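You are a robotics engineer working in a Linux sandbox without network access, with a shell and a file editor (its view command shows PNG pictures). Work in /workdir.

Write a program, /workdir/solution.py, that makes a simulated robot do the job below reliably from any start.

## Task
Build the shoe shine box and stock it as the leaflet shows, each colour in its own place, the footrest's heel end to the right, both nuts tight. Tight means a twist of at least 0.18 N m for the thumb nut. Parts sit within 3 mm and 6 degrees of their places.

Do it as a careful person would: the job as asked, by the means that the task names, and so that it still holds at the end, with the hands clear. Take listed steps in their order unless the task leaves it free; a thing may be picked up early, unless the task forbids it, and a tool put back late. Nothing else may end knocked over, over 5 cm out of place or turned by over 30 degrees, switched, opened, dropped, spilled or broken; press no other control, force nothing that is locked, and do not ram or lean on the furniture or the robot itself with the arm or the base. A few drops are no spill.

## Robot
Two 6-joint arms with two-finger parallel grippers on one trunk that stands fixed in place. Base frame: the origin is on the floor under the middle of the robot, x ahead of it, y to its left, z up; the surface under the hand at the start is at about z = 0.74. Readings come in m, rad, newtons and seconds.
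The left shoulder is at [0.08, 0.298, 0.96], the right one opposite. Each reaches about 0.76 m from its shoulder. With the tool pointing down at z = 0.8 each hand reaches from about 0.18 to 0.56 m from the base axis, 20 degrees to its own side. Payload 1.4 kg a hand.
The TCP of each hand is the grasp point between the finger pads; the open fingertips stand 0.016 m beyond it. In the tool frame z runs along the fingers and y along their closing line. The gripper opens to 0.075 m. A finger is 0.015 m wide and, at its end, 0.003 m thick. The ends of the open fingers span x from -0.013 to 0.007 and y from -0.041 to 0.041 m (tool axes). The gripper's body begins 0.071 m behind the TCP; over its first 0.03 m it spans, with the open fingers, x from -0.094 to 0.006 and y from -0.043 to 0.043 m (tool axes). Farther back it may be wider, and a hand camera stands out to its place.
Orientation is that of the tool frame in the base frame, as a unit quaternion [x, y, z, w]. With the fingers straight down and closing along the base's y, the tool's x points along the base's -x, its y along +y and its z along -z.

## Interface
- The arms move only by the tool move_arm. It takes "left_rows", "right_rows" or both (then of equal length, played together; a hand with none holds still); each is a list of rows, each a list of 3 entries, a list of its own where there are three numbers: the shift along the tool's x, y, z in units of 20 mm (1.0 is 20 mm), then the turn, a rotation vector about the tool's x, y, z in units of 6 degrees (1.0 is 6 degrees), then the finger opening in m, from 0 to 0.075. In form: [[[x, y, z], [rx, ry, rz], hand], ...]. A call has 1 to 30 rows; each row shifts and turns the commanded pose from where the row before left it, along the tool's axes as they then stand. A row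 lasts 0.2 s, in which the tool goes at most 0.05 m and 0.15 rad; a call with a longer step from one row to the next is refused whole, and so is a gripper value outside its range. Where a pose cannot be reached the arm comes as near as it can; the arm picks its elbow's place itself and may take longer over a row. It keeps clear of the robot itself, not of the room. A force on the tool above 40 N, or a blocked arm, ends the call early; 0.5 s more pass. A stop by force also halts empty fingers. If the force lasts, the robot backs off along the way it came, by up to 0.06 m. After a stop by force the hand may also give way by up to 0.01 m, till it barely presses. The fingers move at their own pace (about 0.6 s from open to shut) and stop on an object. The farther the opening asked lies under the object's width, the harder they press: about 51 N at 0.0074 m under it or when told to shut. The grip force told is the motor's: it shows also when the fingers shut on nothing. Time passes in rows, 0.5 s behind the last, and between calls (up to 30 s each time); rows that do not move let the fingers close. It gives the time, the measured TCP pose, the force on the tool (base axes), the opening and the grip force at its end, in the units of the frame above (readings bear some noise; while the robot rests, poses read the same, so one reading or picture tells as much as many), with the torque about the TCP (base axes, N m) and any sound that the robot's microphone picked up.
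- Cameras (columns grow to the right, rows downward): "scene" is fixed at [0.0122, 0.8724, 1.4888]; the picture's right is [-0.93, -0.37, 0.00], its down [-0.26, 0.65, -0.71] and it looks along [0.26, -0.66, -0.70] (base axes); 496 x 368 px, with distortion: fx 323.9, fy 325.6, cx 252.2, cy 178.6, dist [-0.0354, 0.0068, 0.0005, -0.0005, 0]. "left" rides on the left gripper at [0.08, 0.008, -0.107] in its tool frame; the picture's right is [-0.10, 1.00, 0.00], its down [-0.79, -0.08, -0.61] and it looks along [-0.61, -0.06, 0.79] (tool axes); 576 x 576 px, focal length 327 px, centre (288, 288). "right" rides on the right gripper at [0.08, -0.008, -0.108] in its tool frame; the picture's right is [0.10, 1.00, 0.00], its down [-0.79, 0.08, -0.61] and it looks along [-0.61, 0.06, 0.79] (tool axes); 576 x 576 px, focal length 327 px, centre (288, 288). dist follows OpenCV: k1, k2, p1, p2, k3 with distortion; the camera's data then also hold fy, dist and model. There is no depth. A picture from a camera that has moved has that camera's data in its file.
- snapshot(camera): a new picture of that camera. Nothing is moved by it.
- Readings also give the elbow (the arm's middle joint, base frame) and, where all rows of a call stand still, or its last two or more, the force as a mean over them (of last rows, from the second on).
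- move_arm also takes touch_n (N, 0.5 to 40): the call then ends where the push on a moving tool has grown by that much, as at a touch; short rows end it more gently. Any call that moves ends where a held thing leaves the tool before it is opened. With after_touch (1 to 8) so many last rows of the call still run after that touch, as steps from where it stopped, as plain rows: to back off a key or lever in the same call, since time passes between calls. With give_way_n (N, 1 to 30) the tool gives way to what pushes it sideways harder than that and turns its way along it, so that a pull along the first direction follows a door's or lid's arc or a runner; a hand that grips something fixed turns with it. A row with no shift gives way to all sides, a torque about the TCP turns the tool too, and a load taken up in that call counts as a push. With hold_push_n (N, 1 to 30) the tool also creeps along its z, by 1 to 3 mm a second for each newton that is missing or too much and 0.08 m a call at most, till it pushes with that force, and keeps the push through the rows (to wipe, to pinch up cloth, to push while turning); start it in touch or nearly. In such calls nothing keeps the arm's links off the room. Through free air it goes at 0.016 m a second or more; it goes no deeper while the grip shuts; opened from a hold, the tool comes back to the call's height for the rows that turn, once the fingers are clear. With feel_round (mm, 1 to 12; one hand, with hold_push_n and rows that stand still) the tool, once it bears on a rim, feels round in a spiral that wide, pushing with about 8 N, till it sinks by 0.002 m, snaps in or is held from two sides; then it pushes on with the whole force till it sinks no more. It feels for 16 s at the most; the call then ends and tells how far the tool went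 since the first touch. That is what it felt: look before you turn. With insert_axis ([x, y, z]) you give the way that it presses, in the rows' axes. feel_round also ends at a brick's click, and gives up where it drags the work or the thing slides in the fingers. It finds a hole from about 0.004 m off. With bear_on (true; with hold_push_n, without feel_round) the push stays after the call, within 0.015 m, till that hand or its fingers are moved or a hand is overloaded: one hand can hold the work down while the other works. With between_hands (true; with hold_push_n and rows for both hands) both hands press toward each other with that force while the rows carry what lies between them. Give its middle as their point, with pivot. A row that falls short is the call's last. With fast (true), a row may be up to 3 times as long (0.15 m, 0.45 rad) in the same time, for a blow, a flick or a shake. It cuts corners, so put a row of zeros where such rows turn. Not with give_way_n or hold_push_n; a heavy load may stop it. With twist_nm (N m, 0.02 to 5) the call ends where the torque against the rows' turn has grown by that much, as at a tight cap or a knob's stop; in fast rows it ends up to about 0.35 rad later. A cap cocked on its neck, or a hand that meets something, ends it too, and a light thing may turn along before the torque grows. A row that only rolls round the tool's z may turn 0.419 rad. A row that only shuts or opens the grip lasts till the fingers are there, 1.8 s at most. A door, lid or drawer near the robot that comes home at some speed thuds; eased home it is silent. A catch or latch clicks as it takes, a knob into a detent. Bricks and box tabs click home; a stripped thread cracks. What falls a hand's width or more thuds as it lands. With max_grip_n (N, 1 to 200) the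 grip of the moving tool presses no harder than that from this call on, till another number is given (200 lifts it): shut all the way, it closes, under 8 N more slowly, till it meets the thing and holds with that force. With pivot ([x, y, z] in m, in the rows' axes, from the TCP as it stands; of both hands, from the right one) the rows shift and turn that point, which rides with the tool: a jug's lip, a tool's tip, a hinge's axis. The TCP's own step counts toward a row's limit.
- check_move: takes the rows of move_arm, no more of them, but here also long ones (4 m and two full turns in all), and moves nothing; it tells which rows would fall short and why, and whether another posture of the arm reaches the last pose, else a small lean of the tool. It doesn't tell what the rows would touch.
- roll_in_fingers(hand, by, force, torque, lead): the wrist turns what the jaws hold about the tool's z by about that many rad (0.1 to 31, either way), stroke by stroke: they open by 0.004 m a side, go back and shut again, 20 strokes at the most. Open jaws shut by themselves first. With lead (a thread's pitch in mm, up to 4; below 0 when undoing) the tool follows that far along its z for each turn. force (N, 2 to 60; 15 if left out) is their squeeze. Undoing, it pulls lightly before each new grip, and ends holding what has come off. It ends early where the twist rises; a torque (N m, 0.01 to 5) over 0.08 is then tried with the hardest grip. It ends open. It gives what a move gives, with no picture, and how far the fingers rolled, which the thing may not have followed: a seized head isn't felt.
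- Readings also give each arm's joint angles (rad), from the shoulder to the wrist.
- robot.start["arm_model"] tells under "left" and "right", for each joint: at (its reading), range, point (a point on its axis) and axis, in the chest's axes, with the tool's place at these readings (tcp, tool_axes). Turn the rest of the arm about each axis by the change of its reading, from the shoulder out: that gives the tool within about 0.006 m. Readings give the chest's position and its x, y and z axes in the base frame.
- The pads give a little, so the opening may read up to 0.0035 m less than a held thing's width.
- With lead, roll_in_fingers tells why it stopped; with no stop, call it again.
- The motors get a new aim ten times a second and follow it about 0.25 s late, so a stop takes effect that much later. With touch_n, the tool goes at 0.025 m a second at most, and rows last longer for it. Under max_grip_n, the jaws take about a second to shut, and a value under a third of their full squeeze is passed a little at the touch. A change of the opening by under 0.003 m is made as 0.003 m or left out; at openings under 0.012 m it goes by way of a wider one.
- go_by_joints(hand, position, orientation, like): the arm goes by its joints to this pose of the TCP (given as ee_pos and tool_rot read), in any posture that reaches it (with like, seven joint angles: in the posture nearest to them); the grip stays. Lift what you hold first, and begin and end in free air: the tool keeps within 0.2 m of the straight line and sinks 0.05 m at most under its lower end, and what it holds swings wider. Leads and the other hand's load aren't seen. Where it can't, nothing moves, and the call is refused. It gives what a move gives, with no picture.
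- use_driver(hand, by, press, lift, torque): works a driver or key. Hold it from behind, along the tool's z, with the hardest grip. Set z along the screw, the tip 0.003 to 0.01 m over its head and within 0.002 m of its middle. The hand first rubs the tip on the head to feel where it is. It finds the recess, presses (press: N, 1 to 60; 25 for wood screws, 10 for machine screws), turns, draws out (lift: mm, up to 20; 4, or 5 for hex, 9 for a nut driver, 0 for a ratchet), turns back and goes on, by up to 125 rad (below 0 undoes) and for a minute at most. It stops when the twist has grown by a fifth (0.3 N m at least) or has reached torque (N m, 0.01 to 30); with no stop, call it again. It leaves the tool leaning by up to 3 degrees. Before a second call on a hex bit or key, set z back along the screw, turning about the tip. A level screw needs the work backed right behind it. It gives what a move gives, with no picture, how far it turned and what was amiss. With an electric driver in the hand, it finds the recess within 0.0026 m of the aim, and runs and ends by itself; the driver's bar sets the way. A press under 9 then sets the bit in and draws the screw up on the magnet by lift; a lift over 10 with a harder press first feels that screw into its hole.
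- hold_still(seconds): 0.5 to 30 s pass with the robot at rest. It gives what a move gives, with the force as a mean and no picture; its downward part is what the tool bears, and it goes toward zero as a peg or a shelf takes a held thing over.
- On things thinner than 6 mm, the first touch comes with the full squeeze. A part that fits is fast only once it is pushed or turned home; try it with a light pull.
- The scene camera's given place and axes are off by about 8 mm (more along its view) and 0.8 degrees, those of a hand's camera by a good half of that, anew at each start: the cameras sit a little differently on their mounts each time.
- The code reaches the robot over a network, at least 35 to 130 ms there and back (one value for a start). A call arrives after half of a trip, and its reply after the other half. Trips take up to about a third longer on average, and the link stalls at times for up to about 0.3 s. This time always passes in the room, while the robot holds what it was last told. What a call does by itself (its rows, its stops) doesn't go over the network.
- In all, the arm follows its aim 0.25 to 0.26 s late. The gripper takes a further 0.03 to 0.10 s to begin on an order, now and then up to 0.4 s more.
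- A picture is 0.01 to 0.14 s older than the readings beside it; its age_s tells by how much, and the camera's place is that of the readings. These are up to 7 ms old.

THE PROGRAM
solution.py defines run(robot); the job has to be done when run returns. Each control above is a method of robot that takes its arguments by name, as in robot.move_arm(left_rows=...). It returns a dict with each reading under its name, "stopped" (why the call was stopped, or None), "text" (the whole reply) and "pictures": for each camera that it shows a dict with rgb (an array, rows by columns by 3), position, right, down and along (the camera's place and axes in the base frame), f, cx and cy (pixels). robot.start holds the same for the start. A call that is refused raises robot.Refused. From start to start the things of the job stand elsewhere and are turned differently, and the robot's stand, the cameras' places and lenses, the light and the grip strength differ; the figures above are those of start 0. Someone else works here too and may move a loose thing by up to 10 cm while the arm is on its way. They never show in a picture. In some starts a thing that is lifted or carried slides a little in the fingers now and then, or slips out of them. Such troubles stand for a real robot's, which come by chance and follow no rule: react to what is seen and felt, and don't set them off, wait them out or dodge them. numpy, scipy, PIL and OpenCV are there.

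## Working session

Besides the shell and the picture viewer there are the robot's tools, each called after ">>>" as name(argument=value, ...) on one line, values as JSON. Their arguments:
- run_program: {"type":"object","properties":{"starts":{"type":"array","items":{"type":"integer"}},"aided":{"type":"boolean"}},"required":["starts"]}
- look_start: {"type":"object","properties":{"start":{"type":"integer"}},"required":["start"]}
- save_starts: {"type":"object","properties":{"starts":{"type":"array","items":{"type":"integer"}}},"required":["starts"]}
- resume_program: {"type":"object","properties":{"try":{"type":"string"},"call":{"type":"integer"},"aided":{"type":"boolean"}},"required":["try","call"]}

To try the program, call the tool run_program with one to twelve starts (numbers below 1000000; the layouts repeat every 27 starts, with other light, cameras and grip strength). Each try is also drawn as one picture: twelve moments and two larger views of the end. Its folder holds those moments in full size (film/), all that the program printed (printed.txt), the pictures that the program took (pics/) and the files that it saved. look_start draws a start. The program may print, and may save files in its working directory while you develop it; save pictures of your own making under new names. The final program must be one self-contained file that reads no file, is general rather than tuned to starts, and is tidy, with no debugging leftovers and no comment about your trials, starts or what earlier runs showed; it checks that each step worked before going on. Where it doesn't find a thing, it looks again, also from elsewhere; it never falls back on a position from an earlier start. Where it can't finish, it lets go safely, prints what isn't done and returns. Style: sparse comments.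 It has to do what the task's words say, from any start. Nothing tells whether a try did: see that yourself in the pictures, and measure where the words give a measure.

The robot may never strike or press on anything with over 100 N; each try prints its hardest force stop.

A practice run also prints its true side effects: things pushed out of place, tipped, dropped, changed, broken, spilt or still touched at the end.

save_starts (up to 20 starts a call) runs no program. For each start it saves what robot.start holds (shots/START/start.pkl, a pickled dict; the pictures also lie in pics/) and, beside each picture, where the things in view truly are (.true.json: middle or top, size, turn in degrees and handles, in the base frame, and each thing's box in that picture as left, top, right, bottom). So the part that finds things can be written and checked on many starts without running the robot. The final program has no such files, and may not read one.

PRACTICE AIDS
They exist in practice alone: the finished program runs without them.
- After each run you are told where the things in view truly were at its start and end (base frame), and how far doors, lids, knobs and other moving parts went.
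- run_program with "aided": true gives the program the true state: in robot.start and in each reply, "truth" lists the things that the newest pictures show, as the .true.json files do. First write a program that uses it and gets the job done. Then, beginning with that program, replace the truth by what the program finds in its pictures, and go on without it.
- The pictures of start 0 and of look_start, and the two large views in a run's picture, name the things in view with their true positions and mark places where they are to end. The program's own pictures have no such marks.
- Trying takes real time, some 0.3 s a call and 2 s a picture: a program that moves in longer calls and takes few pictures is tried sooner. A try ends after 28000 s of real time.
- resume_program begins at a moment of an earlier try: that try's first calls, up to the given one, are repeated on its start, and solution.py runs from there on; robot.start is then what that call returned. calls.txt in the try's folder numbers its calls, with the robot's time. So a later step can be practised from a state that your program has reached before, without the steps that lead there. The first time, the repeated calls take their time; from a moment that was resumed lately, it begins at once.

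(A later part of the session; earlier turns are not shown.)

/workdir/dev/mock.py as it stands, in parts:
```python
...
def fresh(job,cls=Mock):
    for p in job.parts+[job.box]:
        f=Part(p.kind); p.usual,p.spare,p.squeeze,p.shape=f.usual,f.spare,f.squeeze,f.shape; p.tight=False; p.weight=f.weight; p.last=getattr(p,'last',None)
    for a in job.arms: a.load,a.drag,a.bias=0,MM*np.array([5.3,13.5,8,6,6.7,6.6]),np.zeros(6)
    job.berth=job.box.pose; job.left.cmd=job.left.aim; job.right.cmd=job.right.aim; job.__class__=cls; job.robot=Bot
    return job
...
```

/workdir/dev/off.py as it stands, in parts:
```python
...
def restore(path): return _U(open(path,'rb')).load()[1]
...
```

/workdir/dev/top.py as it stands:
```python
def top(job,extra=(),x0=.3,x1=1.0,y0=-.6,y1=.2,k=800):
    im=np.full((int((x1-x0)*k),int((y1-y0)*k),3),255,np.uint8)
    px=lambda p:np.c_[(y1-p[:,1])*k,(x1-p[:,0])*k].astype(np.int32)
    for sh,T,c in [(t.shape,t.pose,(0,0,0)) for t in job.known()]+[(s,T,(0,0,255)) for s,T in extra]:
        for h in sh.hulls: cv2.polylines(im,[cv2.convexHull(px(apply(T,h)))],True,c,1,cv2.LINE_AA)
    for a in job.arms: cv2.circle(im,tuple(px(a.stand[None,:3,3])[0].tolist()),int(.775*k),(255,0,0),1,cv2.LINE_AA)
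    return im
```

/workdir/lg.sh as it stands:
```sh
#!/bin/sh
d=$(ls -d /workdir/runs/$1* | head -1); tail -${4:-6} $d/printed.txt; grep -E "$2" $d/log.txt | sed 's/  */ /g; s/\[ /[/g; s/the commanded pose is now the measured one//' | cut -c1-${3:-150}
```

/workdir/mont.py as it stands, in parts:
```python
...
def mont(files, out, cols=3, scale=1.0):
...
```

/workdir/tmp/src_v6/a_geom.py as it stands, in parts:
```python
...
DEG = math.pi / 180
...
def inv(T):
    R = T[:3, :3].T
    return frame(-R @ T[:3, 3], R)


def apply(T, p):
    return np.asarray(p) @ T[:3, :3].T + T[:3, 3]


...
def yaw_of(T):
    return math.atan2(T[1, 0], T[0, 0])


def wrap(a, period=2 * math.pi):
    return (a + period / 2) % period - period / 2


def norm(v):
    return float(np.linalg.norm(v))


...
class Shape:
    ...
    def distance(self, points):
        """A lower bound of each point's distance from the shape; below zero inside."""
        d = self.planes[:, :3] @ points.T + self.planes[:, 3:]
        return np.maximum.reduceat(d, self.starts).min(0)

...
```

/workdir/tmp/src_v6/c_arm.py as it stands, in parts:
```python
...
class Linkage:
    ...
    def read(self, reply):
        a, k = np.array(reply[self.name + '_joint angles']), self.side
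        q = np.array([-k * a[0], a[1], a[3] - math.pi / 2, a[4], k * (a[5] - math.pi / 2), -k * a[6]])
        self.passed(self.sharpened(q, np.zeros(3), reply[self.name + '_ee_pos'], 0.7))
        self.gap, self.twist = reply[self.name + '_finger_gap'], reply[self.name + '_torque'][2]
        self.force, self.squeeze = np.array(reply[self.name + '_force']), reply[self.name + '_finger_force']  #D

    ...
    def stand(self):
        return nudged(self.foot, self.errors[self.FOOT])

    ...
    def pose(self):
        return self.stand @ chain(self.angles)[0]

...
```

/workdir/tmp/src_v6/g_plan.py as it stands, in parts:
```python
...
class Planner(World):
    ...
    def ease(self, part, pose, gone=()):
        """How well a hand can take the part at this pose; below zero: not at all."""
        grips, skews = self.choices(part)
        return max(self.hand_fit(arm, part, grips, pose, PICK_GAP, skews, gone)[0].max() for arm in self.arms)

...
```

```bash
cd /workdir && ./lg.sh 028_start54 "PLAN (blue|none)|TROUBLE|PUSH|find blue" 150 3 | head -30; ./lg.sh 028_start65 "PLAN (blue|none)|TROUBLE|PUSH|push|gripped|at grasp blue|in hand" 170 3 | awk -F'[][]' '$2>=215' | head -50
```

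```text
Stopped: fitting the blue carton failed again and again.
Not done: blue carton, flask, green carton, black jar, brown jar, oxblood jar, neutral jar, black dauber, natural dauber, upright, upright, footrest, nut, nut.
405 calls 2124s
[39] find blue carton 0.52 q 0.92 n 757 tint 0.91 m 0.86 [733.2 -77.2 739.8] [-0. -0. 1.] 105.4
[251] PLAN none
[251] PLAN none
[251] TROUBLE fitting the blue carton the blue carton cannot be reached
[262] find blue carton 0.67 q 0.86 n 746 tint 0.92 m 0.87 [733.2 -77. 739.4] [-0. 0. 1.] 105.5
[262] find blue carton 0.73 q 0.86 n 746 tint 0.92 m 0.88 [732.8 -76.9 803.3] [0. -0. -1.] 105.5
[262] find blue carton 0.73 q 0.86 n 746 tint 0.92 m 0.88 [733.2 -77. 739.3] [-0. 0. 1.] 105.5
[262] find blue carton 0.64 q 0.41 n 756 tint 0.88 m 0.27 [758.1 -109.8 763.7] [-0.3 1. -0. ] 16.1
[262] find blue carton 0.64 q 0.86 n 746 tint 0.92 m 0.85 [732.8 -76.9 803.3] [0. -0. -1.] -74.6
[262] find blue carton 0.63 q 0.86 n 746 tint 0.92 m 0.85 [733.2 -77. 739.3] [-0. 0. 1.] 105.5
[262] find blue carton 0.63 q 0.32 n 720 tint 0.85 m 0.16 [733.3 -113.1 777. ] [0.1 1. -0.2] -5.9
[262] find blue carton 0.63 q 0.43 n 753 tint 0.89 m 0.31 [770.2 -66.5 771.7] [-1. -0.3 -0.1] 105.5
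[262] find blue carton 0.62 q 0.83 n 746 tint 0.92 m 0.81 [733. -76.8 803.1] [0. -0. -1.] -74.2
[262] find blue carton 0.62 q 0.86 n 746 tint 0.92 m 0.85 [732.8 -76.9 803.3] [0. -0. -1.] 105.5
[262] find blue carton 0.61 q 0.38 n 656 tint 0.83 m 0.22 [732.7 -107.5 775.1] [-0.5 0.9 0.1] 12.4
[262] find blue carton 0.61 q 0.23 n 732 tint 0.73 m 0.07 [729.2 -57.7 817.3] [0.1 -0.6 -0.8] 14.0
[262] find blue carton 0.61 q 0.48 n 747 tint 0.88 m 0.36 [756.6 -70.9 780.8] [-1. -0.2 -0.1] 104.3
[262] find blue carton 0.61 q 0.44 n 757 tint 0.88 m 0.30 [738.1 -35.7 763. ] [0.2 -1. 0. ] -165.7
[262] find blue carton 0.61 q 0.35 n 757 tint 0.83 m 0.19 [731.6 -76.8 739.1] [0. -0. 1.] 167.8
[262] find blue carton 0.60 q 0.86 n 746 tint 0.92 m 0.84 [733.2 -77. 739.3] [-0. 0. 1.] 105.5
[262] find blue carton 0.60 q 0.42 n 678 tint 0.86 m 0.28 [769.3 -67.7 762.6] [-0.8 -0.2 0.5] -75.8
[262] PLAN none
[262] PLAN none
[262] TROUBLE fitting the blue carton the blue carton cannot be reached
[272] find blue carton 0.68 q 0.87 n 745 tint 0.92 m 0.88 [732.9 -77.3 739.7] [-0. -0. 1.] 105.5
[272] find blue carton 0.75 q 0.87 n 745 tint 0.92 m 0.90 [732.4 -77.3 803.7] [0. -0. -1.] 105.5
[272] find blue carton 0.73 q 0.87 n 745 tint 0.92 m 0.89 [732.9 -77.3 739.7] [-0. -0. 1.] -74.4
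[230] gripped 47.8 29.9 [0.3 -0.3 0.4 1.6 -0.5 -2.7]
[232] in hand [0.4 0.1 0.5 -2.2 8.9 -3.9]
[239] PUSH blue carton right [709.1 -157.7 767.6] [5.3 76.4 -40.7 3.7 22.5 28.1] [11.9 62.3 0. 0. -0. -427.4]
[242] at push [-1.8 -0.7 -1.9 -0. 10. -0.4] [729.1 -97.6 738.7] 90.7
[245] pushed [8.6 -11.7 0.1 3.3 11.1 -149. ]
[245] PLAN blue carton -0.3 right [-39.6 0. 46.5] 48.0 56.0 (12, -18) [540. 120. 740.] False
[248] at grasp blue carton [0.3 0.3 -0.2 0.3 -1.8 1.7]
[249] gripped 55.1 6.4 [1. 0.2 -0.4 2.9 -6.3 2.5]
[252] TROUBLE fitting the blue carton the blue carton was missed
[267] gripped 47.0 13.3 [0.3 -0.8 2.6 2.6 -3.2 -1.8]
[269] in hand [0.7 0.1 1.9 0.6 6.9 -3.3]
[276] PLAN blue carton 1.3 right [-29.3 0. 10.8] 48.0 120.0 (12, -18) [369.1 -115.4 976.2] True
[279] at grasp blue carton [1.9 0.3 2.2 -0.1 -7.4 -2.2]
[280] gripped 53.7 6.6 [2.5 0.7 3.2 2.7 -11.4 -0. ]
[283] TROUBLE fitting the blue carton the blue carton was missed
[293] PLAN blue carton -0.1 right [34.1 -0. 51.8] 48.0 62.0 (12, 0) [560. 120. 740.] False
[296] at grasp blue carton [-0.7 1.1 1. 0.8 1.9 0.9]
[297] gripped 51.0 8.8 [1.1 0.5 2.9 3.4 -7.9 -0.6]
[299] TROUBLE fitting the blue carton the blue carton has shifted in the fingers
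[301] PLAN blue carton 1.8 right [32.9 0. 54.5] 51.0 62.4 (0, 0) False False
[303] TROUBLE fitting the blue carton the blue carton has shifted in the fingers
[305] PLAN blue carton 1.8 right [32.9 0. 54.5] 51.0 62.4 (0, 0) False False
[333] TROUBLE fitting the blue carton the blue carton has shifted in the fingers
[336] PLAN blue carton 2.9 right [40. 2.9 77.8] 50.8 91.3 (0, 0) [478.5 140.7 847.6] True
[338] TROUBLE fitting the blue carton the blue carton has shifted in the fingers
[340] PLAN blue carton 2.9 right [40. 2.9 77.8] 50.8 91.3 (0, 0) [472.4 93.9 969.1] True
[342] TROUBLE fitting the blue carton the blue carton has shifted in the fingers
[344] PLAN blue carton 2.9 right [40. 2.9 77.8] 50.8 91.3 (0, 0) [418.7 93.6 896.1] True
[346] TROUBLE fitting the blue carton the blue carton has shifted in the fingers
[348] PLAN blue carton 2.9 right [40. 2.9 77.8] 50.8 91.3 (0, 0) [523. 43.9 841.2] True
[350] TROUBLE fitting the blue carton the blue carton has shifted in the fingers
[352] PLAN blue carton 2.9 right [40. 2.9 77.8] 50.8 91.3 (0, 0) [462.9 136.6 976.5] True
[354] TROUBLE fitting the blue carton the blue carton has shifted in the fingers
[356] PLAN blue carton 2.9 right [40. 2.9 77.8] 50.8 91.3 (0, 0) [510.3 5.6 947.3] True
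[358] TROUBLE fitting the blue carton the blue carton has shifted in the fingers
[360] PLAN blue carton 2.9 right [40. 2.9 77.8] 50.8 91.3 (0, 0) [454. 70.3 850.9] True
[362] TROUBLE fitting the blue carton the blue carton has shifted in the fingers
[364] PLAN blue carton 2.8 right [40. 2.9 77.8] 50.8 91.3 (0, 0) [573.7 6.6 930.6] True
[366] TROUBLE fitting the blue carton the blue carton has shifted in the fingers
[368] PLAN blue carton 1.8 right [40. 2.9 77.8] 50.8 91.3 (0, 0) [345. 152.3 898.1] True
[372] TROUBLE putting down the left arm was stopped: stopped in row 17 (right hand): the held thing left the tool; 
```

```bash
cd /workdir && export OMP_NUM_THREADS=1 OPENBLAS_NUM_THREADS=1 && cat > tmp/t.py <<'E'
exec(open('/workdir/dev/mock.py').read()); exec(open('/workdir/dev/top.py').read())
fs=sorted(glob.glob('runs/0[12]*/box.pk'),key=lambda f:(int(f.split('start')[1].split('/')[0])%27,f))
for f in fs:
    if f[5:8]<'017': continue
    job=fresh(restore(f)); s=f'{int(f.split("start")[1].split("/")[0])%27:2} {f[5:-7]:12}'
    for p in job.parts:
        if p.local is None: s+=f' [{p.name} missing]'; continue
        a=min(job.arms,key=lambda a:norm(p.pose[:2,3]-a.stand[:2,3])); d=p.pose[:2,3]-a.stand[:2,3]
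        if norm(d)>.6:
            lf=job.leaflet.shape.distance(apply(inv(job.leaflet.pose)@p.pose,p.shape.skin)).min()
            s+=f' {p.name} r{norm(d):.3f} y{wrap(yaw_of(p.pose)-math.atan2(d[1],d[0]),math.pi)/DEG:.0f} e{job.ease(p,p.pose):.2f} lf{lf*1e3:.0f};'
    print(s)
ims=[]
for r in ('028_start54','026_start4','028_start65','028_start59'):
    ims.append(top(fresh(restore(f'runs/{r}/box.pk'))))
mont(ims,'tmp/a.png',2,1)
E
timeout 550 python3 tmp/t.py
```

```text
 0 017_start0   blue carton r0.710 y87 e-0.27 lf64; [upright missing]
 0 024_start0   blue carton r0.705 y86 e-0.27 lf63;
 0 025_start0   blue carton r0.710 y87 e-0.27 lf60;
 0 026_start0   blue carton r0.712 y87 e-0.27 lf64;
 0 028_start54  blue carton r0.712 y87 e-0.27 lf68;
 1 021_start1  
 2 021_start2   green carton r0.602 y-14 e1.21 lf60;
 3 020_start3  
 4 021_start4   green carton r0.768 y64 e-0.27 lf39;
 4 024_start4   green carton r0.768 y64 e-0.27 lf38;
 4 026_start4   green carton r0.770 y64 e-0.27 lf39;
 5 024_start5   blue carton r0.667 y-75 e0.29 lf64;
 5 025_start5   blue carton r0.667 y-74 e0.30 lf62;
 5 028_start59  blue carton r0.666 y-75 e0.29 lf64;
 6 027_start6   flask r0.609 y20 e1.26 lf142;
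 6 028_start60  flask r0.609 y21 e1.26 lf142;
 7 017_start7   green carton r0.654 y70 e0.56 lf49;
 7 018_start7   green carton r0.654 y70 e0.55 lf51;
 8 027_start8   blue carton r0.658 y-46 e1.21 lf28;
 8 028_start62  blue carton r0.657 y-46 e1.21 lf30;
10 027_start10 
11 024_start11  blue carton r0.696 y74 e-0.27 lf67; green carton r0.607 y-14 e1.21 lf83;
11 028_start65  blue carton r0.699 y75 e-0.27 lf67; green carton r0.610 y-14 e1.21 lf82;
13 027_start13  blue carton r0.637 y-42 e1.21 lf89;
13 028_start67  blue carton r0.639 y-42 e1.21 lf90;
14 020_start14  flask r0.611 y14 e1.26 lf190; green carton r0.747 y26 e-0.27 lf38; upright r0.616 y-87 e1.25 lf155;
15 027_start15  blue carton r0.653 y9 e1.21 lf118;
16 027_start16 
17 027_start17  flask r0.608 y16 e1.26 lf236; blue carton r0.606 y-89 e0.30 lf139;
17 028_start71  flask r0.611 y15 e1.26 lf235; blue carton r0.608 y-89 e0.28 lf136; green carton r0.600 y73 e0.79 lf46;
18 020_start18 
19 027_start19 
19 028_start73 
20 027_start20  flask r0.702 y12 e1.00 lf188; blue carton r0.690 y5 e1.21 lf111; green carton r0.688 y-2 e1.21 lf78;
20 028_start74  flask r0.702 y12 e0.97 lf194; blue carton r0.688 y5 e1.21 lf114; green carton r0.687 y-2 e1.21 lf75;
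21 027_start21  green carton r0.648 y68 e0.50 lf88;
21 028_start75  green carton r0.648 y68 e0.56 lf91;
22 027_start22  blue carton r0.702 y-4 e0.58 lf61;
22 028_start76  blue carton r0.700 y-4 e0.58 lf58;
24 027_start24  green carton r0.697 y63 e-0.27 lf55;
24 028_start78  green carton r0.695 y63 e-0.27 lf56;
25 017_start25  green carton r0.642 y56 e0.34 lf29; upright r0.628 y87 e1.25 lf145;
25 018_start25  green carton r0.640 y61 e0.28 lf27; upright r0.629 y88 e1.25 lf144;
```

View /workdir/tmp/a.png

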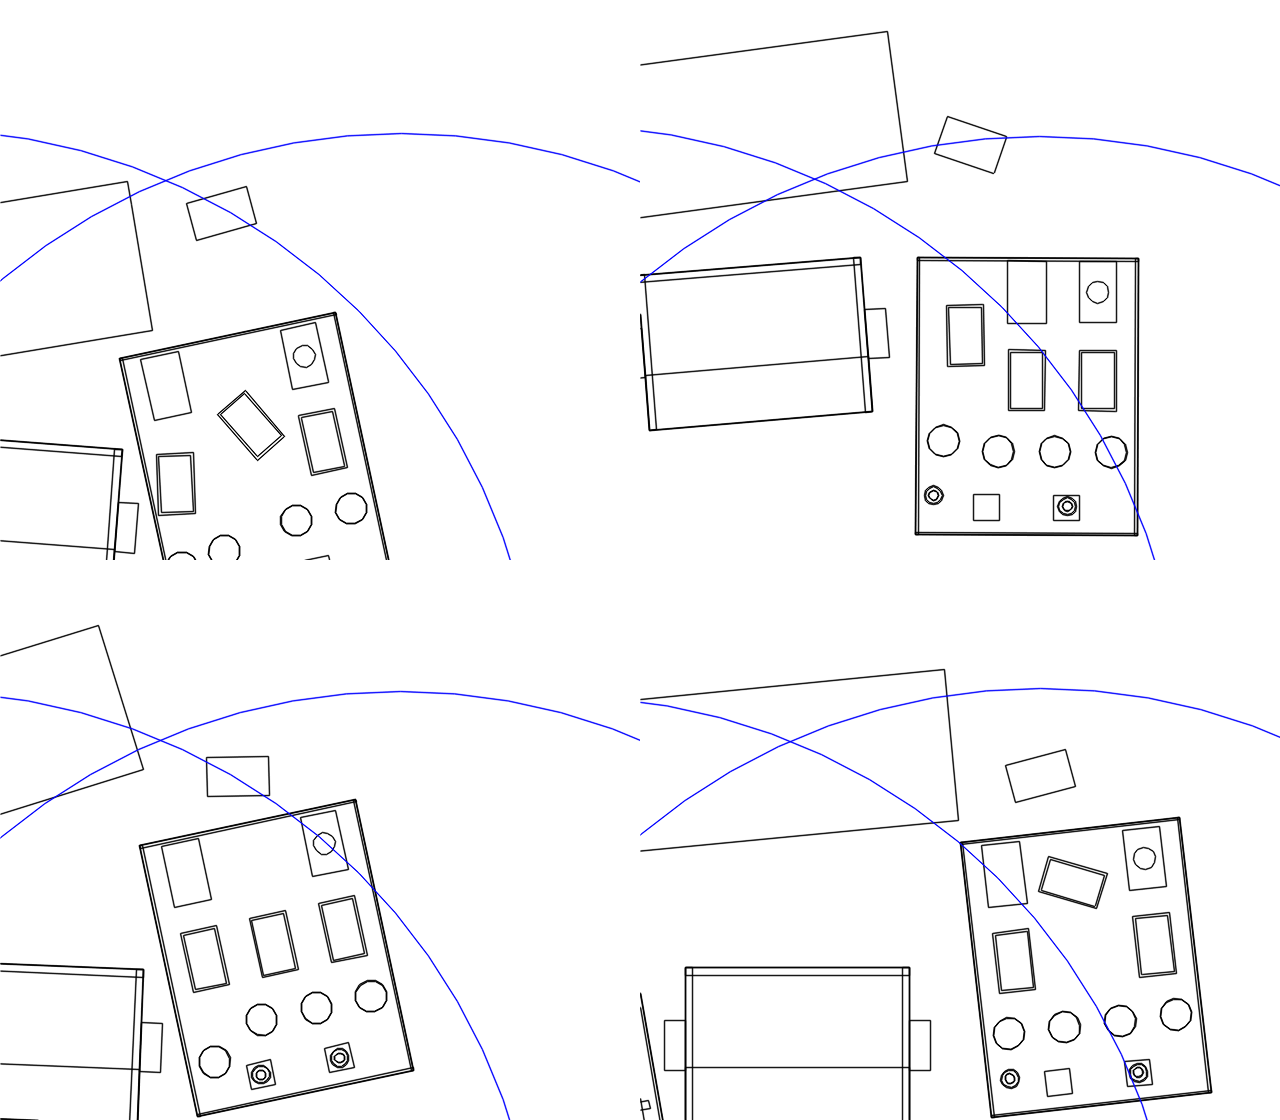

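```bash
cd /workdir && ls dev tmp/*.py | tr '\n' ' '; ls runs/026_start0; for r in 024_start0 024_start4 024_start11 025_start0 025_start5 026_start0 026_start4; do echo "== $r"; awk '/saved box/{f=1} f' runs/$r/log.txt | grep -v "glide\|track\|find" | sed 's/  */ /g; s/\[ /[/g' | cut -c1-170 | head -32; done; grep -E "PLAN green|RESULT green" runs/020_start14/log.txt
```

```text
tmp/drop.py tmp/e.py tmp/o.py tmp/pinch.py tmp/q.py tmp/q2.py tmp/q3.py tmp/s.py tmp/s2.py tmp/sol_018.py tmp/sum.py tmp/t.py tmp/t1.py tmp/t2.py tmp/t3.py tmp/t4.py tmp/t5.py tmp/t6.py  dev: base0.py boxfit.py c1.py c2.py c3.py d1.py d2.py drop.py e1.py ed.py finder.py fitlib.py full.py head.py kin0.py lab.py lab2.py leads.py lie.py look.py meet.py mock.py modes.py off.py p1.py p2.py parts0.py pl.py plans.py refits.py replay.py s1.py stats.py surv.py surv0.py surv1.py t0.py t1.py t2.py t3.py t4.py top.py tv.py x1.py x2.py x3.py x4.py x5.py x6.py x7.py box.pk
calls.txt
film
film.png
log.txt
pics
printed.txt
solution.py
states.pk
== 024_start0
[48] saved box 172s cpu 21s
[48] PUSH blue carton right [722.9 -138.1 778. ] [5.2 84.4 -55.8 11.3 23.7 62.1] [-20.1 12.7 0. 0. 0. -523.6]
[52] at push [-19.3 0.6 -27. 16.8 94.5 18.3] [728.6 -82.9 741.1] 105.3
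[55] REFIT blue carton q 0.23 -> 0.96 [23.1 -10.5 -1.8 8.6 -5.9 529.3]
[55] pushed [23.1 -10.5 -1.8 9.1 -6.8 530.1]
[55] PUSH blue carton right [728. -134.5 784. ] [7.3 79.5 -46.4 4.3 14.2 69.9] [-20.3 12.1 0. -0. 0. -523.6]
[58] at push [-0.4 -1.5 -1.9 -5.5 6.9 -2. ] [731.4 -81. 739.6] 105.8
[61] REFIT blue carton q 0.47 -> 0.96 [16.9 -6.7 0.7 -0.8 -3.4 405. ]
[61] pushed [16.9 -6.6 0.7 -0. -3.8 405.6]
[61] PUSH blue carton right [719.8 -127.4 770.7] [10.3 81.7 -54.9 19.4 3.5 76.7] [-28.2 40.7 0. -0. 0. -1151.9]
[64] at push [2.7 -0.7 2.2 1. -9.9 0.8] [728. -75.5 740.2] 99.1
[67] REFIT blue carton q 0.13 -> 0.61 [19.7 -31.8 0.5 -35.8 24.5 884.1]
[67] pushed [22. -31.5 -0.1 0.9 2.3 1003.4]
[67] PUSH blue carton right [706.4 -117.7 770.7] [11.3 77. -45.2 14.4 3.6 76.6] [-22. 35. 0. 0. 0. -942.5]
[70] at push [1.7 0.3 6.5 2.6 -9.1 0.7] [722. -66. 740.] 90.8
[73] REFIT blue carton q 0.17 -> 0.96 [22.6 -31.1 -0.8 1.6 1.1 864.7]
[73] pushed [22.6 -31. -0.9 1.8 0.6 863.3]
[73] PUSH blue carton right [703.6 -113.1 769.8] [11.7 76.5 -44. 13.7 3.6 76.6] [-19.3 36.6 0. 0. 0. -942.5]
[76] at push [-0.9 -1.4 -0.8 -0.4 8.1 -0.5] [722.4 -61.7 739.5] 86.3
[79] REFIT blue carton q 0.20 -> 0.91 [19.2 -28.6 0.2 -5.8 4.6 811.8]
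[79] pushed [19.2 -28.6 0.2 -3.6 2.4 812.5]
[79] PLAN blue carton -0.1 right [-34.1 0. 51.8] 48.0 62.0 (12, -18) [520. 100. 740.] False
[82] at grasp blue carton [1. -2.4 1.8 0.4 0.4 -3.6]
[83] again [1.4 -0.4 1. 2.5 -9.5 -0.9]
[84] gripped 52.9 17.0 [2. 0.7 2.6 8.1 -16.9 4.8]
[86] in hand [5.1 0.9 3. -32. -14.1 53.2]
[88] REFIT blue carton q 0.60 -> 0.99 [3.7 -6.8 -38.1 -98.9 -27.6 -6.4]
[93] PLAN blue carton 2.0 left [1. -0. 49.9] 48.0 7.0 (0, 0) False False
[97] at grasp blue carton [-1. 1. 0.6 3.6 4.7 -2.1]
[98] gripped 46.9 9.2 [0.1 0.4 1.9 2.9 -0.2 -0.5]
[100] in hand [-0.8 0.2 1.8 0.6 -11.1 -1.2]
[104] low [-1. 1.4 34.9 0.5 2.1 0.5]
== 024_start4
[49] saved box 161s cpu 19s
[49] PLAN blue carton 1.3 right [5.4 -0. 47.9] 48.0 42.0 (0, 0) False False
[53] at grasp blue carton [-1.1 0.4 -0.9 -1.6 3.2 -2.8]
[54] gripped 47.0 10.1 [-0.9 0.5 -0.8 -0.2 2. -1.8]
[56] in hand [-1.6 0. 0. -1. -0.3 -0.4]
[60] low [0.9 -3.9 33.1 -7.5 -2.5 3.9]
[60] inch [1.4 -4.3 0.1] 2.1 [-15.3 -9. -0. ]
[61] inch [0.2 -1.2 0. ] 5.7 [-0. -0. -0.]
[62] tried [0.3 -2.8 28.2 -5.9 -8.2 2.6] [4.3 3.1 -0.3]
[64] seen [1. -1.8 26.8 -5.1 -9.3 0.7]
[68] own [1. -1.4 34. -7.8 -4.1 0.5]
[71] low [2.5 -1.1 34.8 -7.8 -3.7 -0.3]
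[71] inch [3.3 -2. -0. ] 3.8 [-17. 5.2 0. ]
[72] inch [0.3 -0.4 0.1] 5.9 [-0. -0. 0.]
[73] tried [0.5 -0.2 31.4 -10. 3.7 2.7] [-4.3 -2.7 -0.2]
[75] seen [-0. -1.5 31.4 -10.1 3.2 5.5]
[79] own [-1.3 0.2 40.5 5.2 8.8 2.9]
[82] low [-1. 0.5 40.1 4.4 8.3 1.4]
[82] inch [0.8 -1.4 0. ] 9.1 [-6.5 -0. 0. ]
[83] inch [-0.6 -0.2 0. ] 9.7 [0. -0. -0.]
[84] tried [0.4 -1.4 28.9 -5.9 -1. 1.8] [-3.6 -3.4 -0.4]
[86] seen [0.3 -1.9 28.7 -7.9 0.6 5.2]
[90] own [-2.3 1.4 42.5 9.9 11.3 2.9]
[93] low [-1.6 1.6 42.5 9.2 11.2 2.2]
[93] inch [0.7 -0.8 0.1] 11.5 [-4.7 -0. 0. ]
[94] inch [0. -1.5 0.1] 10.7 [-0. -0. 0.]
[95] inch [0.7 0.1 -0. ] 8.1 [-0. 0. 0.]
[96] tried [0.4 -0.4 30.6 -4.8 -5. -0.2] [-3.6 -2. 0. ]
[98] seen [0.1 -1.1 30.5 -7.5 -3.8 3.2]
[102] own [-1. 0.7 39. 3.7 4.6 2.8]
[105] low [-1. 0.6 39.2 3.6 5.5 4.2]
[105] inch [0.7 -1.2 0.1] 8.2 [-5.9 -0. 0. ]
== 024_start11
[65] saved box 235s cpu 25s
[65] PLAN none
[65] PLAN none
[65] TROUBLE fitting the blue carton the blue carton cannot be reached
[76] saved seek76 274s cpu 31s
[76] PLAN none
[76] PLAN none
[76] TROUBLE fitting the blue carton the blue carton cannot be reached
[86] saved seek86 310s cpu 37s
[86] PLAN none
[86] PLAN none
[86] TROUBLE fitting the blue carton the blue carton cannot be reached
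[96] saved seek96 342s cpu 44s
[96] PLAN none
[96] PLAN none
[96] TROUBLE fitting the blue carton the blue carton cannot be reached
[106] saved seek106 373s cpu 50s
[106] PLAN none
[106] PLAN none
[106] TROUBLE fitting the blue carton the blue carton cannot be reached
[116] saved seek116 407s cpu 56s
[116] PLAN none
[116] PLAN none
[116] TROUBLE fitting the blue carton the blue carton cannot be reached
[126] saved seek126 439s cpu 62s
[126] PLAN none
[126] PLAN none
[126] TROUBLE fitting the blue carton the blue carton cannot be reached
[136] saved seek136 475s cpu 69s
[136] PLAN none
[136] PLAN none
[136] TROUBLE fitting the blue carton the blue carton cannot be reached
== 025_start0
[39] saved box 98s cpu 23s
== 025_start5
[38] saved box 89s cpu 22s
== 026_start0
[38] saved box 93s cpu 21s
[69] at push [-0.4 -0.3 1.8 -2.5 1.8 1.3] [717.8 -76.9 739.4] 99.6
[72] pushed [2.9 4.7 0. 1.9 6.2 120.9]
== 026_start4
[38] saved box 95s cpu 21s
[494] PLAN green carton -0.0 right [-34.1   0.   57.8] 62.0 (12, 0) [ 540. -400.  744.] False
[504] PLAN green carton 2.3 right [-33.6   0.   61.6] 62.2 (0, 0) False False
[509] PLAN green carton 2.3 right [-45.5   0.   82.7] 89.4 (0, 0) [474.8  -1.2 979.3] True
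[513] PLAN green carton 2.3 right [-45.5   0.   82.7] 89.4 (0, 0) [420.1 -93.2 870.5] True
[517] PLAN green carton 2.3 right [-45.5   0.   82.7] 89.4 (0, 0) [ 438.6 -111.9  889.3] True
[521] PLAN green carton 2.3 right [-45.5   0.   82.7] 89.4 (0, 0) [403.7  71.2 955.2] True
[531] PLAN green carton 2.1 left [32.1 -0.1 57.5] 41.7 (0, 0) [620. -40. 740.] False
[538] PLAN green carton 1.5 right [ 4.6 -0.  48.6] 35.0 (0, 0) False False
[606] RESULT green carton [ 1.   2.  -0.5  8.1 -3.7  2.1]
[902] PLAN green carton 1.9 right [ 1.9 -0.  55.8] 14.0 (0, 0) False False
[929] RESULT green carton [ 0.2 -1.  -0.8 -0.2 -7.5  1.2]
```

```bash
cd /workdir && cat dev/p2.py; for r in 025_start0 025_start5 026_start0 026_start4; do echo "== $r"; cat runs/$r/printed.txt | sed 's/  */ /g; s/\[ /[/g' | cut -c1-150 | head -30; done
```

```text
exec(open('/workdir/dev/parts0.py').read())
B,Ts=pickle.load(open('tmp/p2.pkl','rb'))
vs=[V(f'runs/005_start0/rt{i}.pkl') for i in range(11)]
for v,T in zip(vs,Ts): v.T=T
vs[9].T=nudged(vs[9].read,np.array([.002,0,0,.005,.012,.017]))
def rect(v,uvs,z):
    c=np.array([hit(v,uv,z) for uv in uvs]);m=c.mean(0);d=c[1]-c[0]+c[2]-c[3];a=math.atan2(d[1],d[0]);print((c-m)@turn(EZ*a));return m,a
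m,a=rect(vs[10],[(777-576,1461-1200),(849-576,1381-1200),(896-576,1395-1200),(849-576,1484-1200)],.808);B.append(('carton',flat(m[0],m[1],.744,a)))
m,a=rect(vs[10],[(982-576,1338-1200),(1075-576,1352-1200),(1073-576,1327-1200),(990-576,1315-1200)],.804);B.append(('carton',flat(m[0],m[1],.74,a)))
m,a=rect(vs[7],[(855-576,958-800),(868-576,900-800),(920-576,902-800),(923-576,962-800)],.808);B.append(('bottle',flat(m[0],m[1],.744,a)))
M['bottle'][1].update(H=64,z=80)
c=np.array([hit(vs[3],(38,622-400),.749),hit(vs[7],(945-576,953-800),.749),hit(vs[2],(1635-1152,187),.749),hit(vs[2],(1206-1152,287),.749)]);m=c.mean(0);e=(c-m)@turn(EZ*12*DEG);print(e)
B.append(('rtray',flat(m[0],m[1],.74,12*DEG)));M['rtray'][1].update(L=float(np.abs(e[:,0]).mean()*1e3),w=float(np.abs(e[:,1]).mean()*1e3))
for k,T in list(B):
    if k=='dauber': B.append(('dblk',flat(T[0,3],T[1,3],.744,12*DEG)))
hold={('jar','H'):46,('brush','H'):48,('carton','H'):64,('dauber','H'):78}
for L in(8,6,5,4,3,2.5): bundle(vs,B,[0],L,2,hold)
report(B)
pickle.dump((B,[v.T for v in vs],{k:M[k][1] for k in M}),open('tmp/p2b.pkl','wb'))
mont([draw(vs[i],bodies(B),2,box=(60,0,460,330)) for i in(3,5,7,9)],'tmp/b.png',2,1)
== 025_start0
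fit 0.8739796762661269 99 blue carton [0.7 -0.1 0.7] 105.2317916272438
at [2.9 1.1 7.6 -0.1 -20.5 3.8] [0.7 -0.1 0.7] 105.02337496921498
gap 0.0 29.6
gap 0.0 28.9
gap 0.0 29.8
moved [4.7 9.9 -0.2 -2.1 2.2 33.7]
fit -1.0 0 blue carton [0.7 -0.1 0.7] 106.95623595846394
== 025_start5
fit 1.2600000000000002 20 blue carton [0.7 -0.3 0.7] 105.82822808170235
at [2. -0. 1.2 0.3 -4.7 1.1] [0.7 -0.3 0.7] 104.693732254257
gap 0.0 0.3
gap 0.0 0.1
gap 0.0 0.0
moved [16.6 -12.2 -0. 5.3 2.3 -62.3]
fit 1.2600000000000002 22 blue carton [0.7 -0.3 0.7] 101.12496704421797
at [0.5 -0.4 3.3 -0.7 -4.9 -1.8] [0.7 -0.3 0.7] 101.31162912115836
gap 0.0 0.2
gap 0.0 0.1
gap 0.0 0.1
moved [13.4 -10. 0. -1.1 -3.7 -34. ]
fit 1.2316219823037393 33 blue carton [0.8 -0.3 0.7] 99.36376372974675
at [-0.2 -0.8 1.9 1.3 -0.7 -1.2] [0.8 -0.3 0.7] 99.20362237329041
gap 0.0 21.1
gap 0.0 18.9
gap 0.0 19.8
moved [10. -10.7 -0.1 -0.3 -0.8 -42.9]
== 026_start0
top 1.313927394651401 [-20 68 0]
at [3.3 0.7 1.6 6.8 -19.4 -2.9] [732.4 -73.7 739.3] 105.92914902981539 [-1.2 -1. -0.6]
end [4.7 0.6 0.8 12.2 -33.3 -2.4] [0.6 -0.4 0.8]
moved [0.6 2.2 0.2 -0.5 -5. -13.3]
top 1.3409715383021452 [-10 62 0]
at [6. 1.9 0.6 11.3 -36. -2.7] [732.1 -71.2 739.5] 105.86849846897934 [-3.6 -1.7 0.3]
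end [7.8 2.8 -0.7 14.9 -49.1 -1. ] [-0.6 -0.4 1.1]
moved [0.5 -0.2 -0. -1.1 4.4 1.2]
top 1.3551585664531745 [-10 62 0]
at [10.8 4.7 -2.1 25.8 -69.9 2.3] [732.6 -71.9 739.5] 106.00385852114383 [-5.1 -1.7 1.5]
end [13.1 4.7 -3.2 29.6 -84.5 0.2] [1.7 0.7 2.3]
moved [-14.6 -4.6 -0. 5.3 -12.1 -99.3]
push 0.9097378566280393
tip z [0.7 -0.1 0.8] wanted [31. -2.5 0. -0. -0. -523.6] got [33.6 1.4 0. 0.1 6.6 -415.1]
== 026_start4
top 0.9546372259253443 [-10 75 80]
at [2.5 1.7 7.2 4.7 -25.7 0.6] [820.5 -214. 741.3] 69.71670854644518 [-2. -0.5 0.8]
end [2.5 -2.6 -1.8 3.4 -30.7 -3.2] [-0.8 -0.3 0.6]
moved [-4.2 3.3 -0.3 16. 15. -8.9]
top 1.0068020084988103 [-10 75 80]
at [4.8 0.4 2.9 6.8 -48.9 -1.2] [814.8 -208.5 742.9] 69.51113694556213 [-1.2 -0.3 2.2]
end [3.9 -1.8 -4.5 5.6 -39.5 -3.7] [-4.9 0.1 1.6]
moved [1.1 -2.9 -1.2 4.5 12.4 -31.6]
top 1.029079925965634 [10 75 -80]
at [8.3 1.5 2.6 4.2 -77.5 -1.7] [814.7 -208. 743.4] 67.66530736537433 [0.2 0.6 1.5]
end [7. -3.2 -5.3 0.6 -78.9 -5.6] [-5. -0.5 3.5]
moved [0.5 -3.5 -1.1 3.4 5.4 -38.3]
```

```bash
cd /workdir && for d in runs/028_*; do echo "== $d"; awk '/PLAN/{f=/carton|flask|brush/} f' $d/log.txt | grep -E "PLAN|gripped|in hand|REFIT|RESULT|TROUBLE|pushed|PUSH" | sed 's/  */ /g; s/\[ /[/g' | awk '/PLAN/{p=!/\(0, 0\)/ || / \[-?[23][0-9]\./; if(p) printf "\n%s", substr($0,1,95)} p&&/gripped/{printf " g%s", $3} p&&/in hand/{printf " %s", substr($0,14,50)} p&&/REFIT|TROUBLE/{printf " %s", $2} /pushed|PUSH/{printf "\n%s", $0}'; echo; done | grep -v "^$" | grep -v "True TROUBLE" | cut -c1-190
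```

```text
== runs/028_start54
[175] PLAN black brush 1.2 right [-30.4 0. 48.4] 48.0 42.0 (0, 0) False False g47.3  [-1.6 0. 1.8 17.2 0.6 2.6]
== runs/028_start59
[135] PLAN black brush 1.6 right [-1.9 0. 50.3] 48.0 14.0 (12, 0) False False g49.1  [1.1 0.2 1.3 -3. -23. -1.9] REFIT REFIT TROUBLE
[275] PUSH blue carton right [696.3 -249.6 787.6] [10.8 72.3 -45.6 30.2 -9.4 -66.1] [18.4 -41.6 0. -0. -0. 305.3]
[281] pushed [0.7 7.9 0.1 -4.8 1.5 42.8]
[281] PLAN blue carton 0.1 right [39.6 -0. 46.5] 48.0 56.0 (-12, 0) [560. 80. 740.] False g51.5  [6. -1.2 3.8 13.3 -1. -77.2]
== runs/028_start60
== runs/028_start62
== runs/028_start65
[138] PLAN black brush 1.2 right [-30.4 0. 48.4] 48.0 42.0 (0, 0) False False TROUBLE
[151] PLAN black brush 1.2 right [-30.4 0. 48.4] 48.0 42.0 (0, 0) False False g47.5  [-2.1 0.1 0.4 -15.9 10. -5.7]
[239] PUSH blue carton right [709.1 -157.7 767.6] [5.3 76.4 -40.7 3.7 22.5 28.1] [11.9 62.3 0. 0. -0. -427.4]
[245] pushed [8.6 -11.7 0.1 3.3 11.1 -149. ]
[245] PLAN blue carton -0.3 right [-39.6 0. 46.5] 48.0 56.0 (12, -18) [540. 120. 740.] False g55.1 TROUBLE
[276] PLAN blue carton 1.3 right [-29.3 0. 10.8] 48.0 120.0 (12, -18) [369.1 -115.4 976.2] True g53.7 TROUBLE
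[293] PLAN blue carton -0.1 right [34.1 -0. 51.8] 48.0 62.0 (12, 0) [560. 120. 740.] False g51.0 TROUBLE
[301] PLAN blue carton 1.8 right [32.9 0. 54.5] 51.0 62.4 (0, 0) False False TROUBLE
[305] PLAN blue carton 1.8 right [32.9 0. 54.5] 51.0 62.4 (0, 0) False False REFIT REFIT REFIT TROUBLE
== runs/028_start67
[418] PLAN blue carton 0.9 right [37.6 -0. 48.6] 48.0 35.0 (-12, 0) [540. 120. 740.] False g51.9  [5.5 0.2 4.5 1.4 40. 0.7] TROUBLE
[437] PLAN blue carton 1.3 right [31.6 -0. 48.6] 48.0 35.0 (0, 0) False False g47.2  [1.7 0.2 1.8 3.2 11.7 0.3]
== runs/028_start71
[214] PLAN blue carton 0.3 right [5.4 -0. 53.9] 48.0 42.0 (-12, 18) [560. 60. 740.] False g51.3 TROUBLE
[269] PLAN green carton 1.2 right [-3.8 0. 49.1] 48.0 28.0 (-12, 0) [520. -220. 744.] False g53.0  [-3. -0.1 4.3 11. -56.2 13.3] TROUBLE
== runs/028_start73
== runs/028_start74
[255] PLAN blue carton 0.9 right [-38.4 0. 47.9] 48.0 42.0 (0, 0) [620. -160. 744.] False g47.1  [1.1 0.1 2. -1.4 16.1 -2.1]
[268] PLAN blue carton -0.0 left [-39. 0. 63.2] 48.0 49.0 (12, 0) [620. 220. 740.] False g49.0  [2.6 1.1 3.3 -51.8 -0.2 31.2]
== runs/028_start75
[358] PUSH green carton right [654.8 -433.9 767.7] [-22.3 67. -21.4 -1.6 31.7 18.6] [28.8 35.3 0. -0. -0. -305.3]
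[364] pushed [-1.5 -7.5 0. -4.7 -9.3 -21.4]
[364] PLAN green carton 0.7 right [-18. 0. 47.2] 48.0 49.0 (12, 0) [560. -200. 740.] False g47.6  [-0.6 -0.6 -0.4 -18.8 34.6 14.5]
== runs/028_start76
== runs/028_start78
[362] PUSH green carton right [692.9 -122.6 766.5] [17.6 68.2 -10.6 -28.6 7.2 -83.8] [40.5 -27.4 0. -0. -0. -691. ]
[368] pushed [-2.7 4.7 -0.1 7. -4.2 49.4]
[368] PLAN green carton 0.3 right [-33.6 0. 46.5] 48.0 56.0 (12, 0) [560. -180. 744.] False g67.9 TROUBLE
[384] PLAN green carton 2.0 right [29.3 -0. 10.8] 48.0 120.0 (12, 0) [349.1 -114.9 985.3] True g68.9 TROUBLE
[400] PLAN green carton 0.3 right [33.6 -0. 46.5] 48.0 56.0 (12, 0) [520. -160. 744.] False g47.8  [-2.2 -0. -0.7 -8.6 -46.1 8.4]
```

```bash
cd /workdir && awk -F'[][]' '$2>=700' runs/028_start74/log.txt | grep -E "PLAN|TROUBLE|low|tried|wrigg|seen|touched|RESULT|stroke|own|track.*nut" | sed 's/  */ /g; s/\[ /[/g' | cut -c1-120 | head -90; tail -22 runs/028_start74/printed.txt | cut -c1-200
```

```text
[731] track left nut q 0.79 n 62 s 1 [-0.1 -0.7 -2.1 0.6 1.8 -0. ]
[731] PLAN nut 1.2 left [-3.2 -3.2 17.6] 25.0 35.0 (0, 0) False False
[733] track left nut q 0.88 n 65 s 2 [-0.1 -1.3 0.8 13.4 -5.4 0.1]
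[738] track left nut q 0.97 n 49 s 1 [-0.2 -0.2 0.9 11.1 -4. -0.6]
[740] track left nut q 0.92 n 49 s 1 [-0.5 0.4 0.3 2. 3.5 0. ]
[742] track left nut q 0.92 n 49 s 1 [-0.5 0.4 0.3 0.4 1.2 0. ]
[742] low [0.3 0.4 11.4 -5.4 1.4 0. ] [153.2 0.4 148.7]
[743] tried [1.4 1.3 7.6 -7.3 0.7 0. ] [2.5 -3.1 3. ]
[744] wriggled [4.5 4. 7.5 14.4 -20.7 0. ] [2.7 -4.1 2.9]
[746] track left nut q 0.93 n 50 s 1 [-0.6 0.5 0.4 3.4 5.3 -0. ]
[746] seen [4.6 3.5 7.7 9.1 -16.9 0. ]
[746] touched [4.5 3.4 7.8 9. -16.9 0. ]
[748] track left nut q 0.93 n 50 s 1 [-0.3 0.2 0.1 0.4 2.6 0.3]
[750] track left nut q 0.91 n 50 s 0 [-0.2 0.2 0.1 -0.3 1.1 0.2]
[750] own [0.8 1.7 12.4 -1.1 -0.6 0. ]
[753] low [0.8 1.9 12.5 -1. -0.2 0. ] [153.1 0.2 148.6]
[758] tried [-0.2 0.9 9.3 -6. 2. 0. ] [2.8 -2.5 -0.1]
[759] wriggled [4.1 3.2 7.2 17.1 -20.2 0. ] [1.3 -1.5 2.2]
[761] track left nut q 0.92 n 50 s 2 [-0.3 0.2 0.2 9.1 14.2 0.1]
[761] seen [4.6 2.5 7.9 4.3 -10.1 0. ]
[761] touched [4.6 2.5 7.9 4.3 -10.1 0. ]
[763] track left nut q 0.91 n 50 s 0 [-0.2 0.2 0.1 0.7 1.5 0.1]
[765] track left nut q 0.93 n 50 s 0 [-0.2 0.2 0.1 -0.2 0.5 0.1]
[765] own [0.5 0. 11.7 -0.7 -1.3 0. ]
[767] track right nut q 0.40 n 14 s 17 [4. -2.8 4. -22.5 -33.7 -0.4]
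[768] low [0.6 0.5 16.4 -250.4 248.2 0. ] [153.3 0.2 148.6]
[769] tried [0.2 0.2 11.1 -255.4 254.3 0. ] [0. -0.7 -0.5]
[771] wriggled [1. 2.9 12.8 15.4 -14.7 0. ] [-2.5 3.3 4.2]
[773] track left nut q 0.95 n 51 s 0 [-0. 0. 0. -0.6 -0.5 -0.1]
[773] seen [1.2 3.5 9.8 262.3 -262.1 0. ]
[773] touched [1.5 3.6 9.5 262. -262.4 0. ]
[775] track left nut q 0.92 n 51 s 0 [-0.2 0.1 0.1 -0.5 0.2 -0. ]
[777] track left nut q 0.94 n 51 s 0 [-0.1 0. 0. -0.4 0.1 -0. ]
[777] own [1.2 0.4 11. 0.2 -3.3 0. ]
[780] low [0.6 0.1 10.8 -0.6 -1.5 0. ] [153.4 0.4 148.7]
[781] tried [1.7 0.7 7.7 -1.8 -0.8 0. ] [0.1 0. 2.5]
[782] wriggled [4.2 2.6 7.4 14.2 -20.6 0. ] [-1.5 0.8 0.1]
[784] track left nut q 0.90 n 51 s 0 [-0.1 0.1 0.2 2.8 4.1 0. ]
[784] seen [4. 2.8 8.3 12.3 -18.3 0. ]
[784] touched [4.5 3.3 8. 12.4 -18.4 0. ]
[786] track left nut q 0.90 n 50 s 0 [-0.2 0.2 0.1 2.1 2. -0.1]
[788] track left nut q 0.95 n 50 s 0 [-0.2 0.2 0.1 1. 0.5 -0.1]
[788] own [0.3 0.6 11.9 -1.1 0.4 0. ]
[791] low [-0.1 0.5 12.1 -1.4 0.6 0. ] [153.4 0.5 148.5]
[794] tried [0.5 0. 8.5 -7.1 5.2 0. ] [3.6 -3.1 0.4]
[795] wriggled [4.3 2.9 7.8 15.8 -21.9 0. ] [-1.5 1.2 -0.3]
[797] track left nut q 0.90 n 51 s 1 [-0.4 0.3 0.3 4.5 5.5 -0.1]
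[797] seen [3.9 2.7 8.1 10.2 -14.4 0. ]
[797] touched [4.1 2.9 8. 10.3 -14.4 0. ]
[798] TROUBLE fitting the nut the nut does not go in
[800] PLAN nut 2.3 left [-2.5 -2.5 16.9] 25.1 38.1 (0, 0) False False
[802] track left nut q 0.93 n 50 s 0 [-0.2 0.2 0.1 1.7 2.4 -0. ]
[804] track left nut q 0.90 n 50 s 0 [-0.3 0.3 0.2 -0.3 -0.4 -0. ]
[804] low [1.1 1.2 14.2 1.7 -3.1 0. ] [152.5 -0.4 148.6]
[808] tried [-1.2 -0.3 5.8 -8.7 14.7 0. ] [-2.8 2.1 -2.1]
[809] wriggled [0. -0.5 -0.8 -3.5 5. 0. ] [-3.9 3.5 -3.6]
[811] track left nut q 0.92 n 50 s 0 [-0.1 0. 0. 2.3 4.4 0.2]
[811] seen [1.1 0. -0.6 -6.6 6. 0. ]
[814] track left nut q 0.87 n 65 s 0 [-0.2 0.8 0.1 1.3 6.2 -0. ]
[814] RESULT nut [-0.2 -0.2 -0.2 -13.3 9.3 0. ]
[814] TROUBLE fitting the nut the nut cannot be reached
[816] TROUBLE fitting the nut the nut cannot be reached
[818] TROUBLE fitting the nut the nut cannot be reached
[820] TROUBLE fitting the nut the nut cannot be reached
[822] TROUBLE fitting the nut the nut cannot be reached
[824] TROUBLE fitting the nut the nut cannot be reached
[826] TROUBLE fitting the nut the nut cannot be reached
[828] TROUBLE fitting the nut the nut cannot be reached
[830] TROUBLE fitting the nut the nut cannot be reached
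[832] TROUBLE fitting the nut the nut cannot be reached
[834] TROUBLE fitting the nut the nut cannot be reached
[836] TROUBLE fitting the nut the nut cannot be reached
[838] TROUBLE fitting the nut the nut cannot be reached
[840] TROUBLE fitting the nut the nut cannot be reached
Stopped: fitting the nut failed again and again.
Not done: nut.
843 calls 2908s
```

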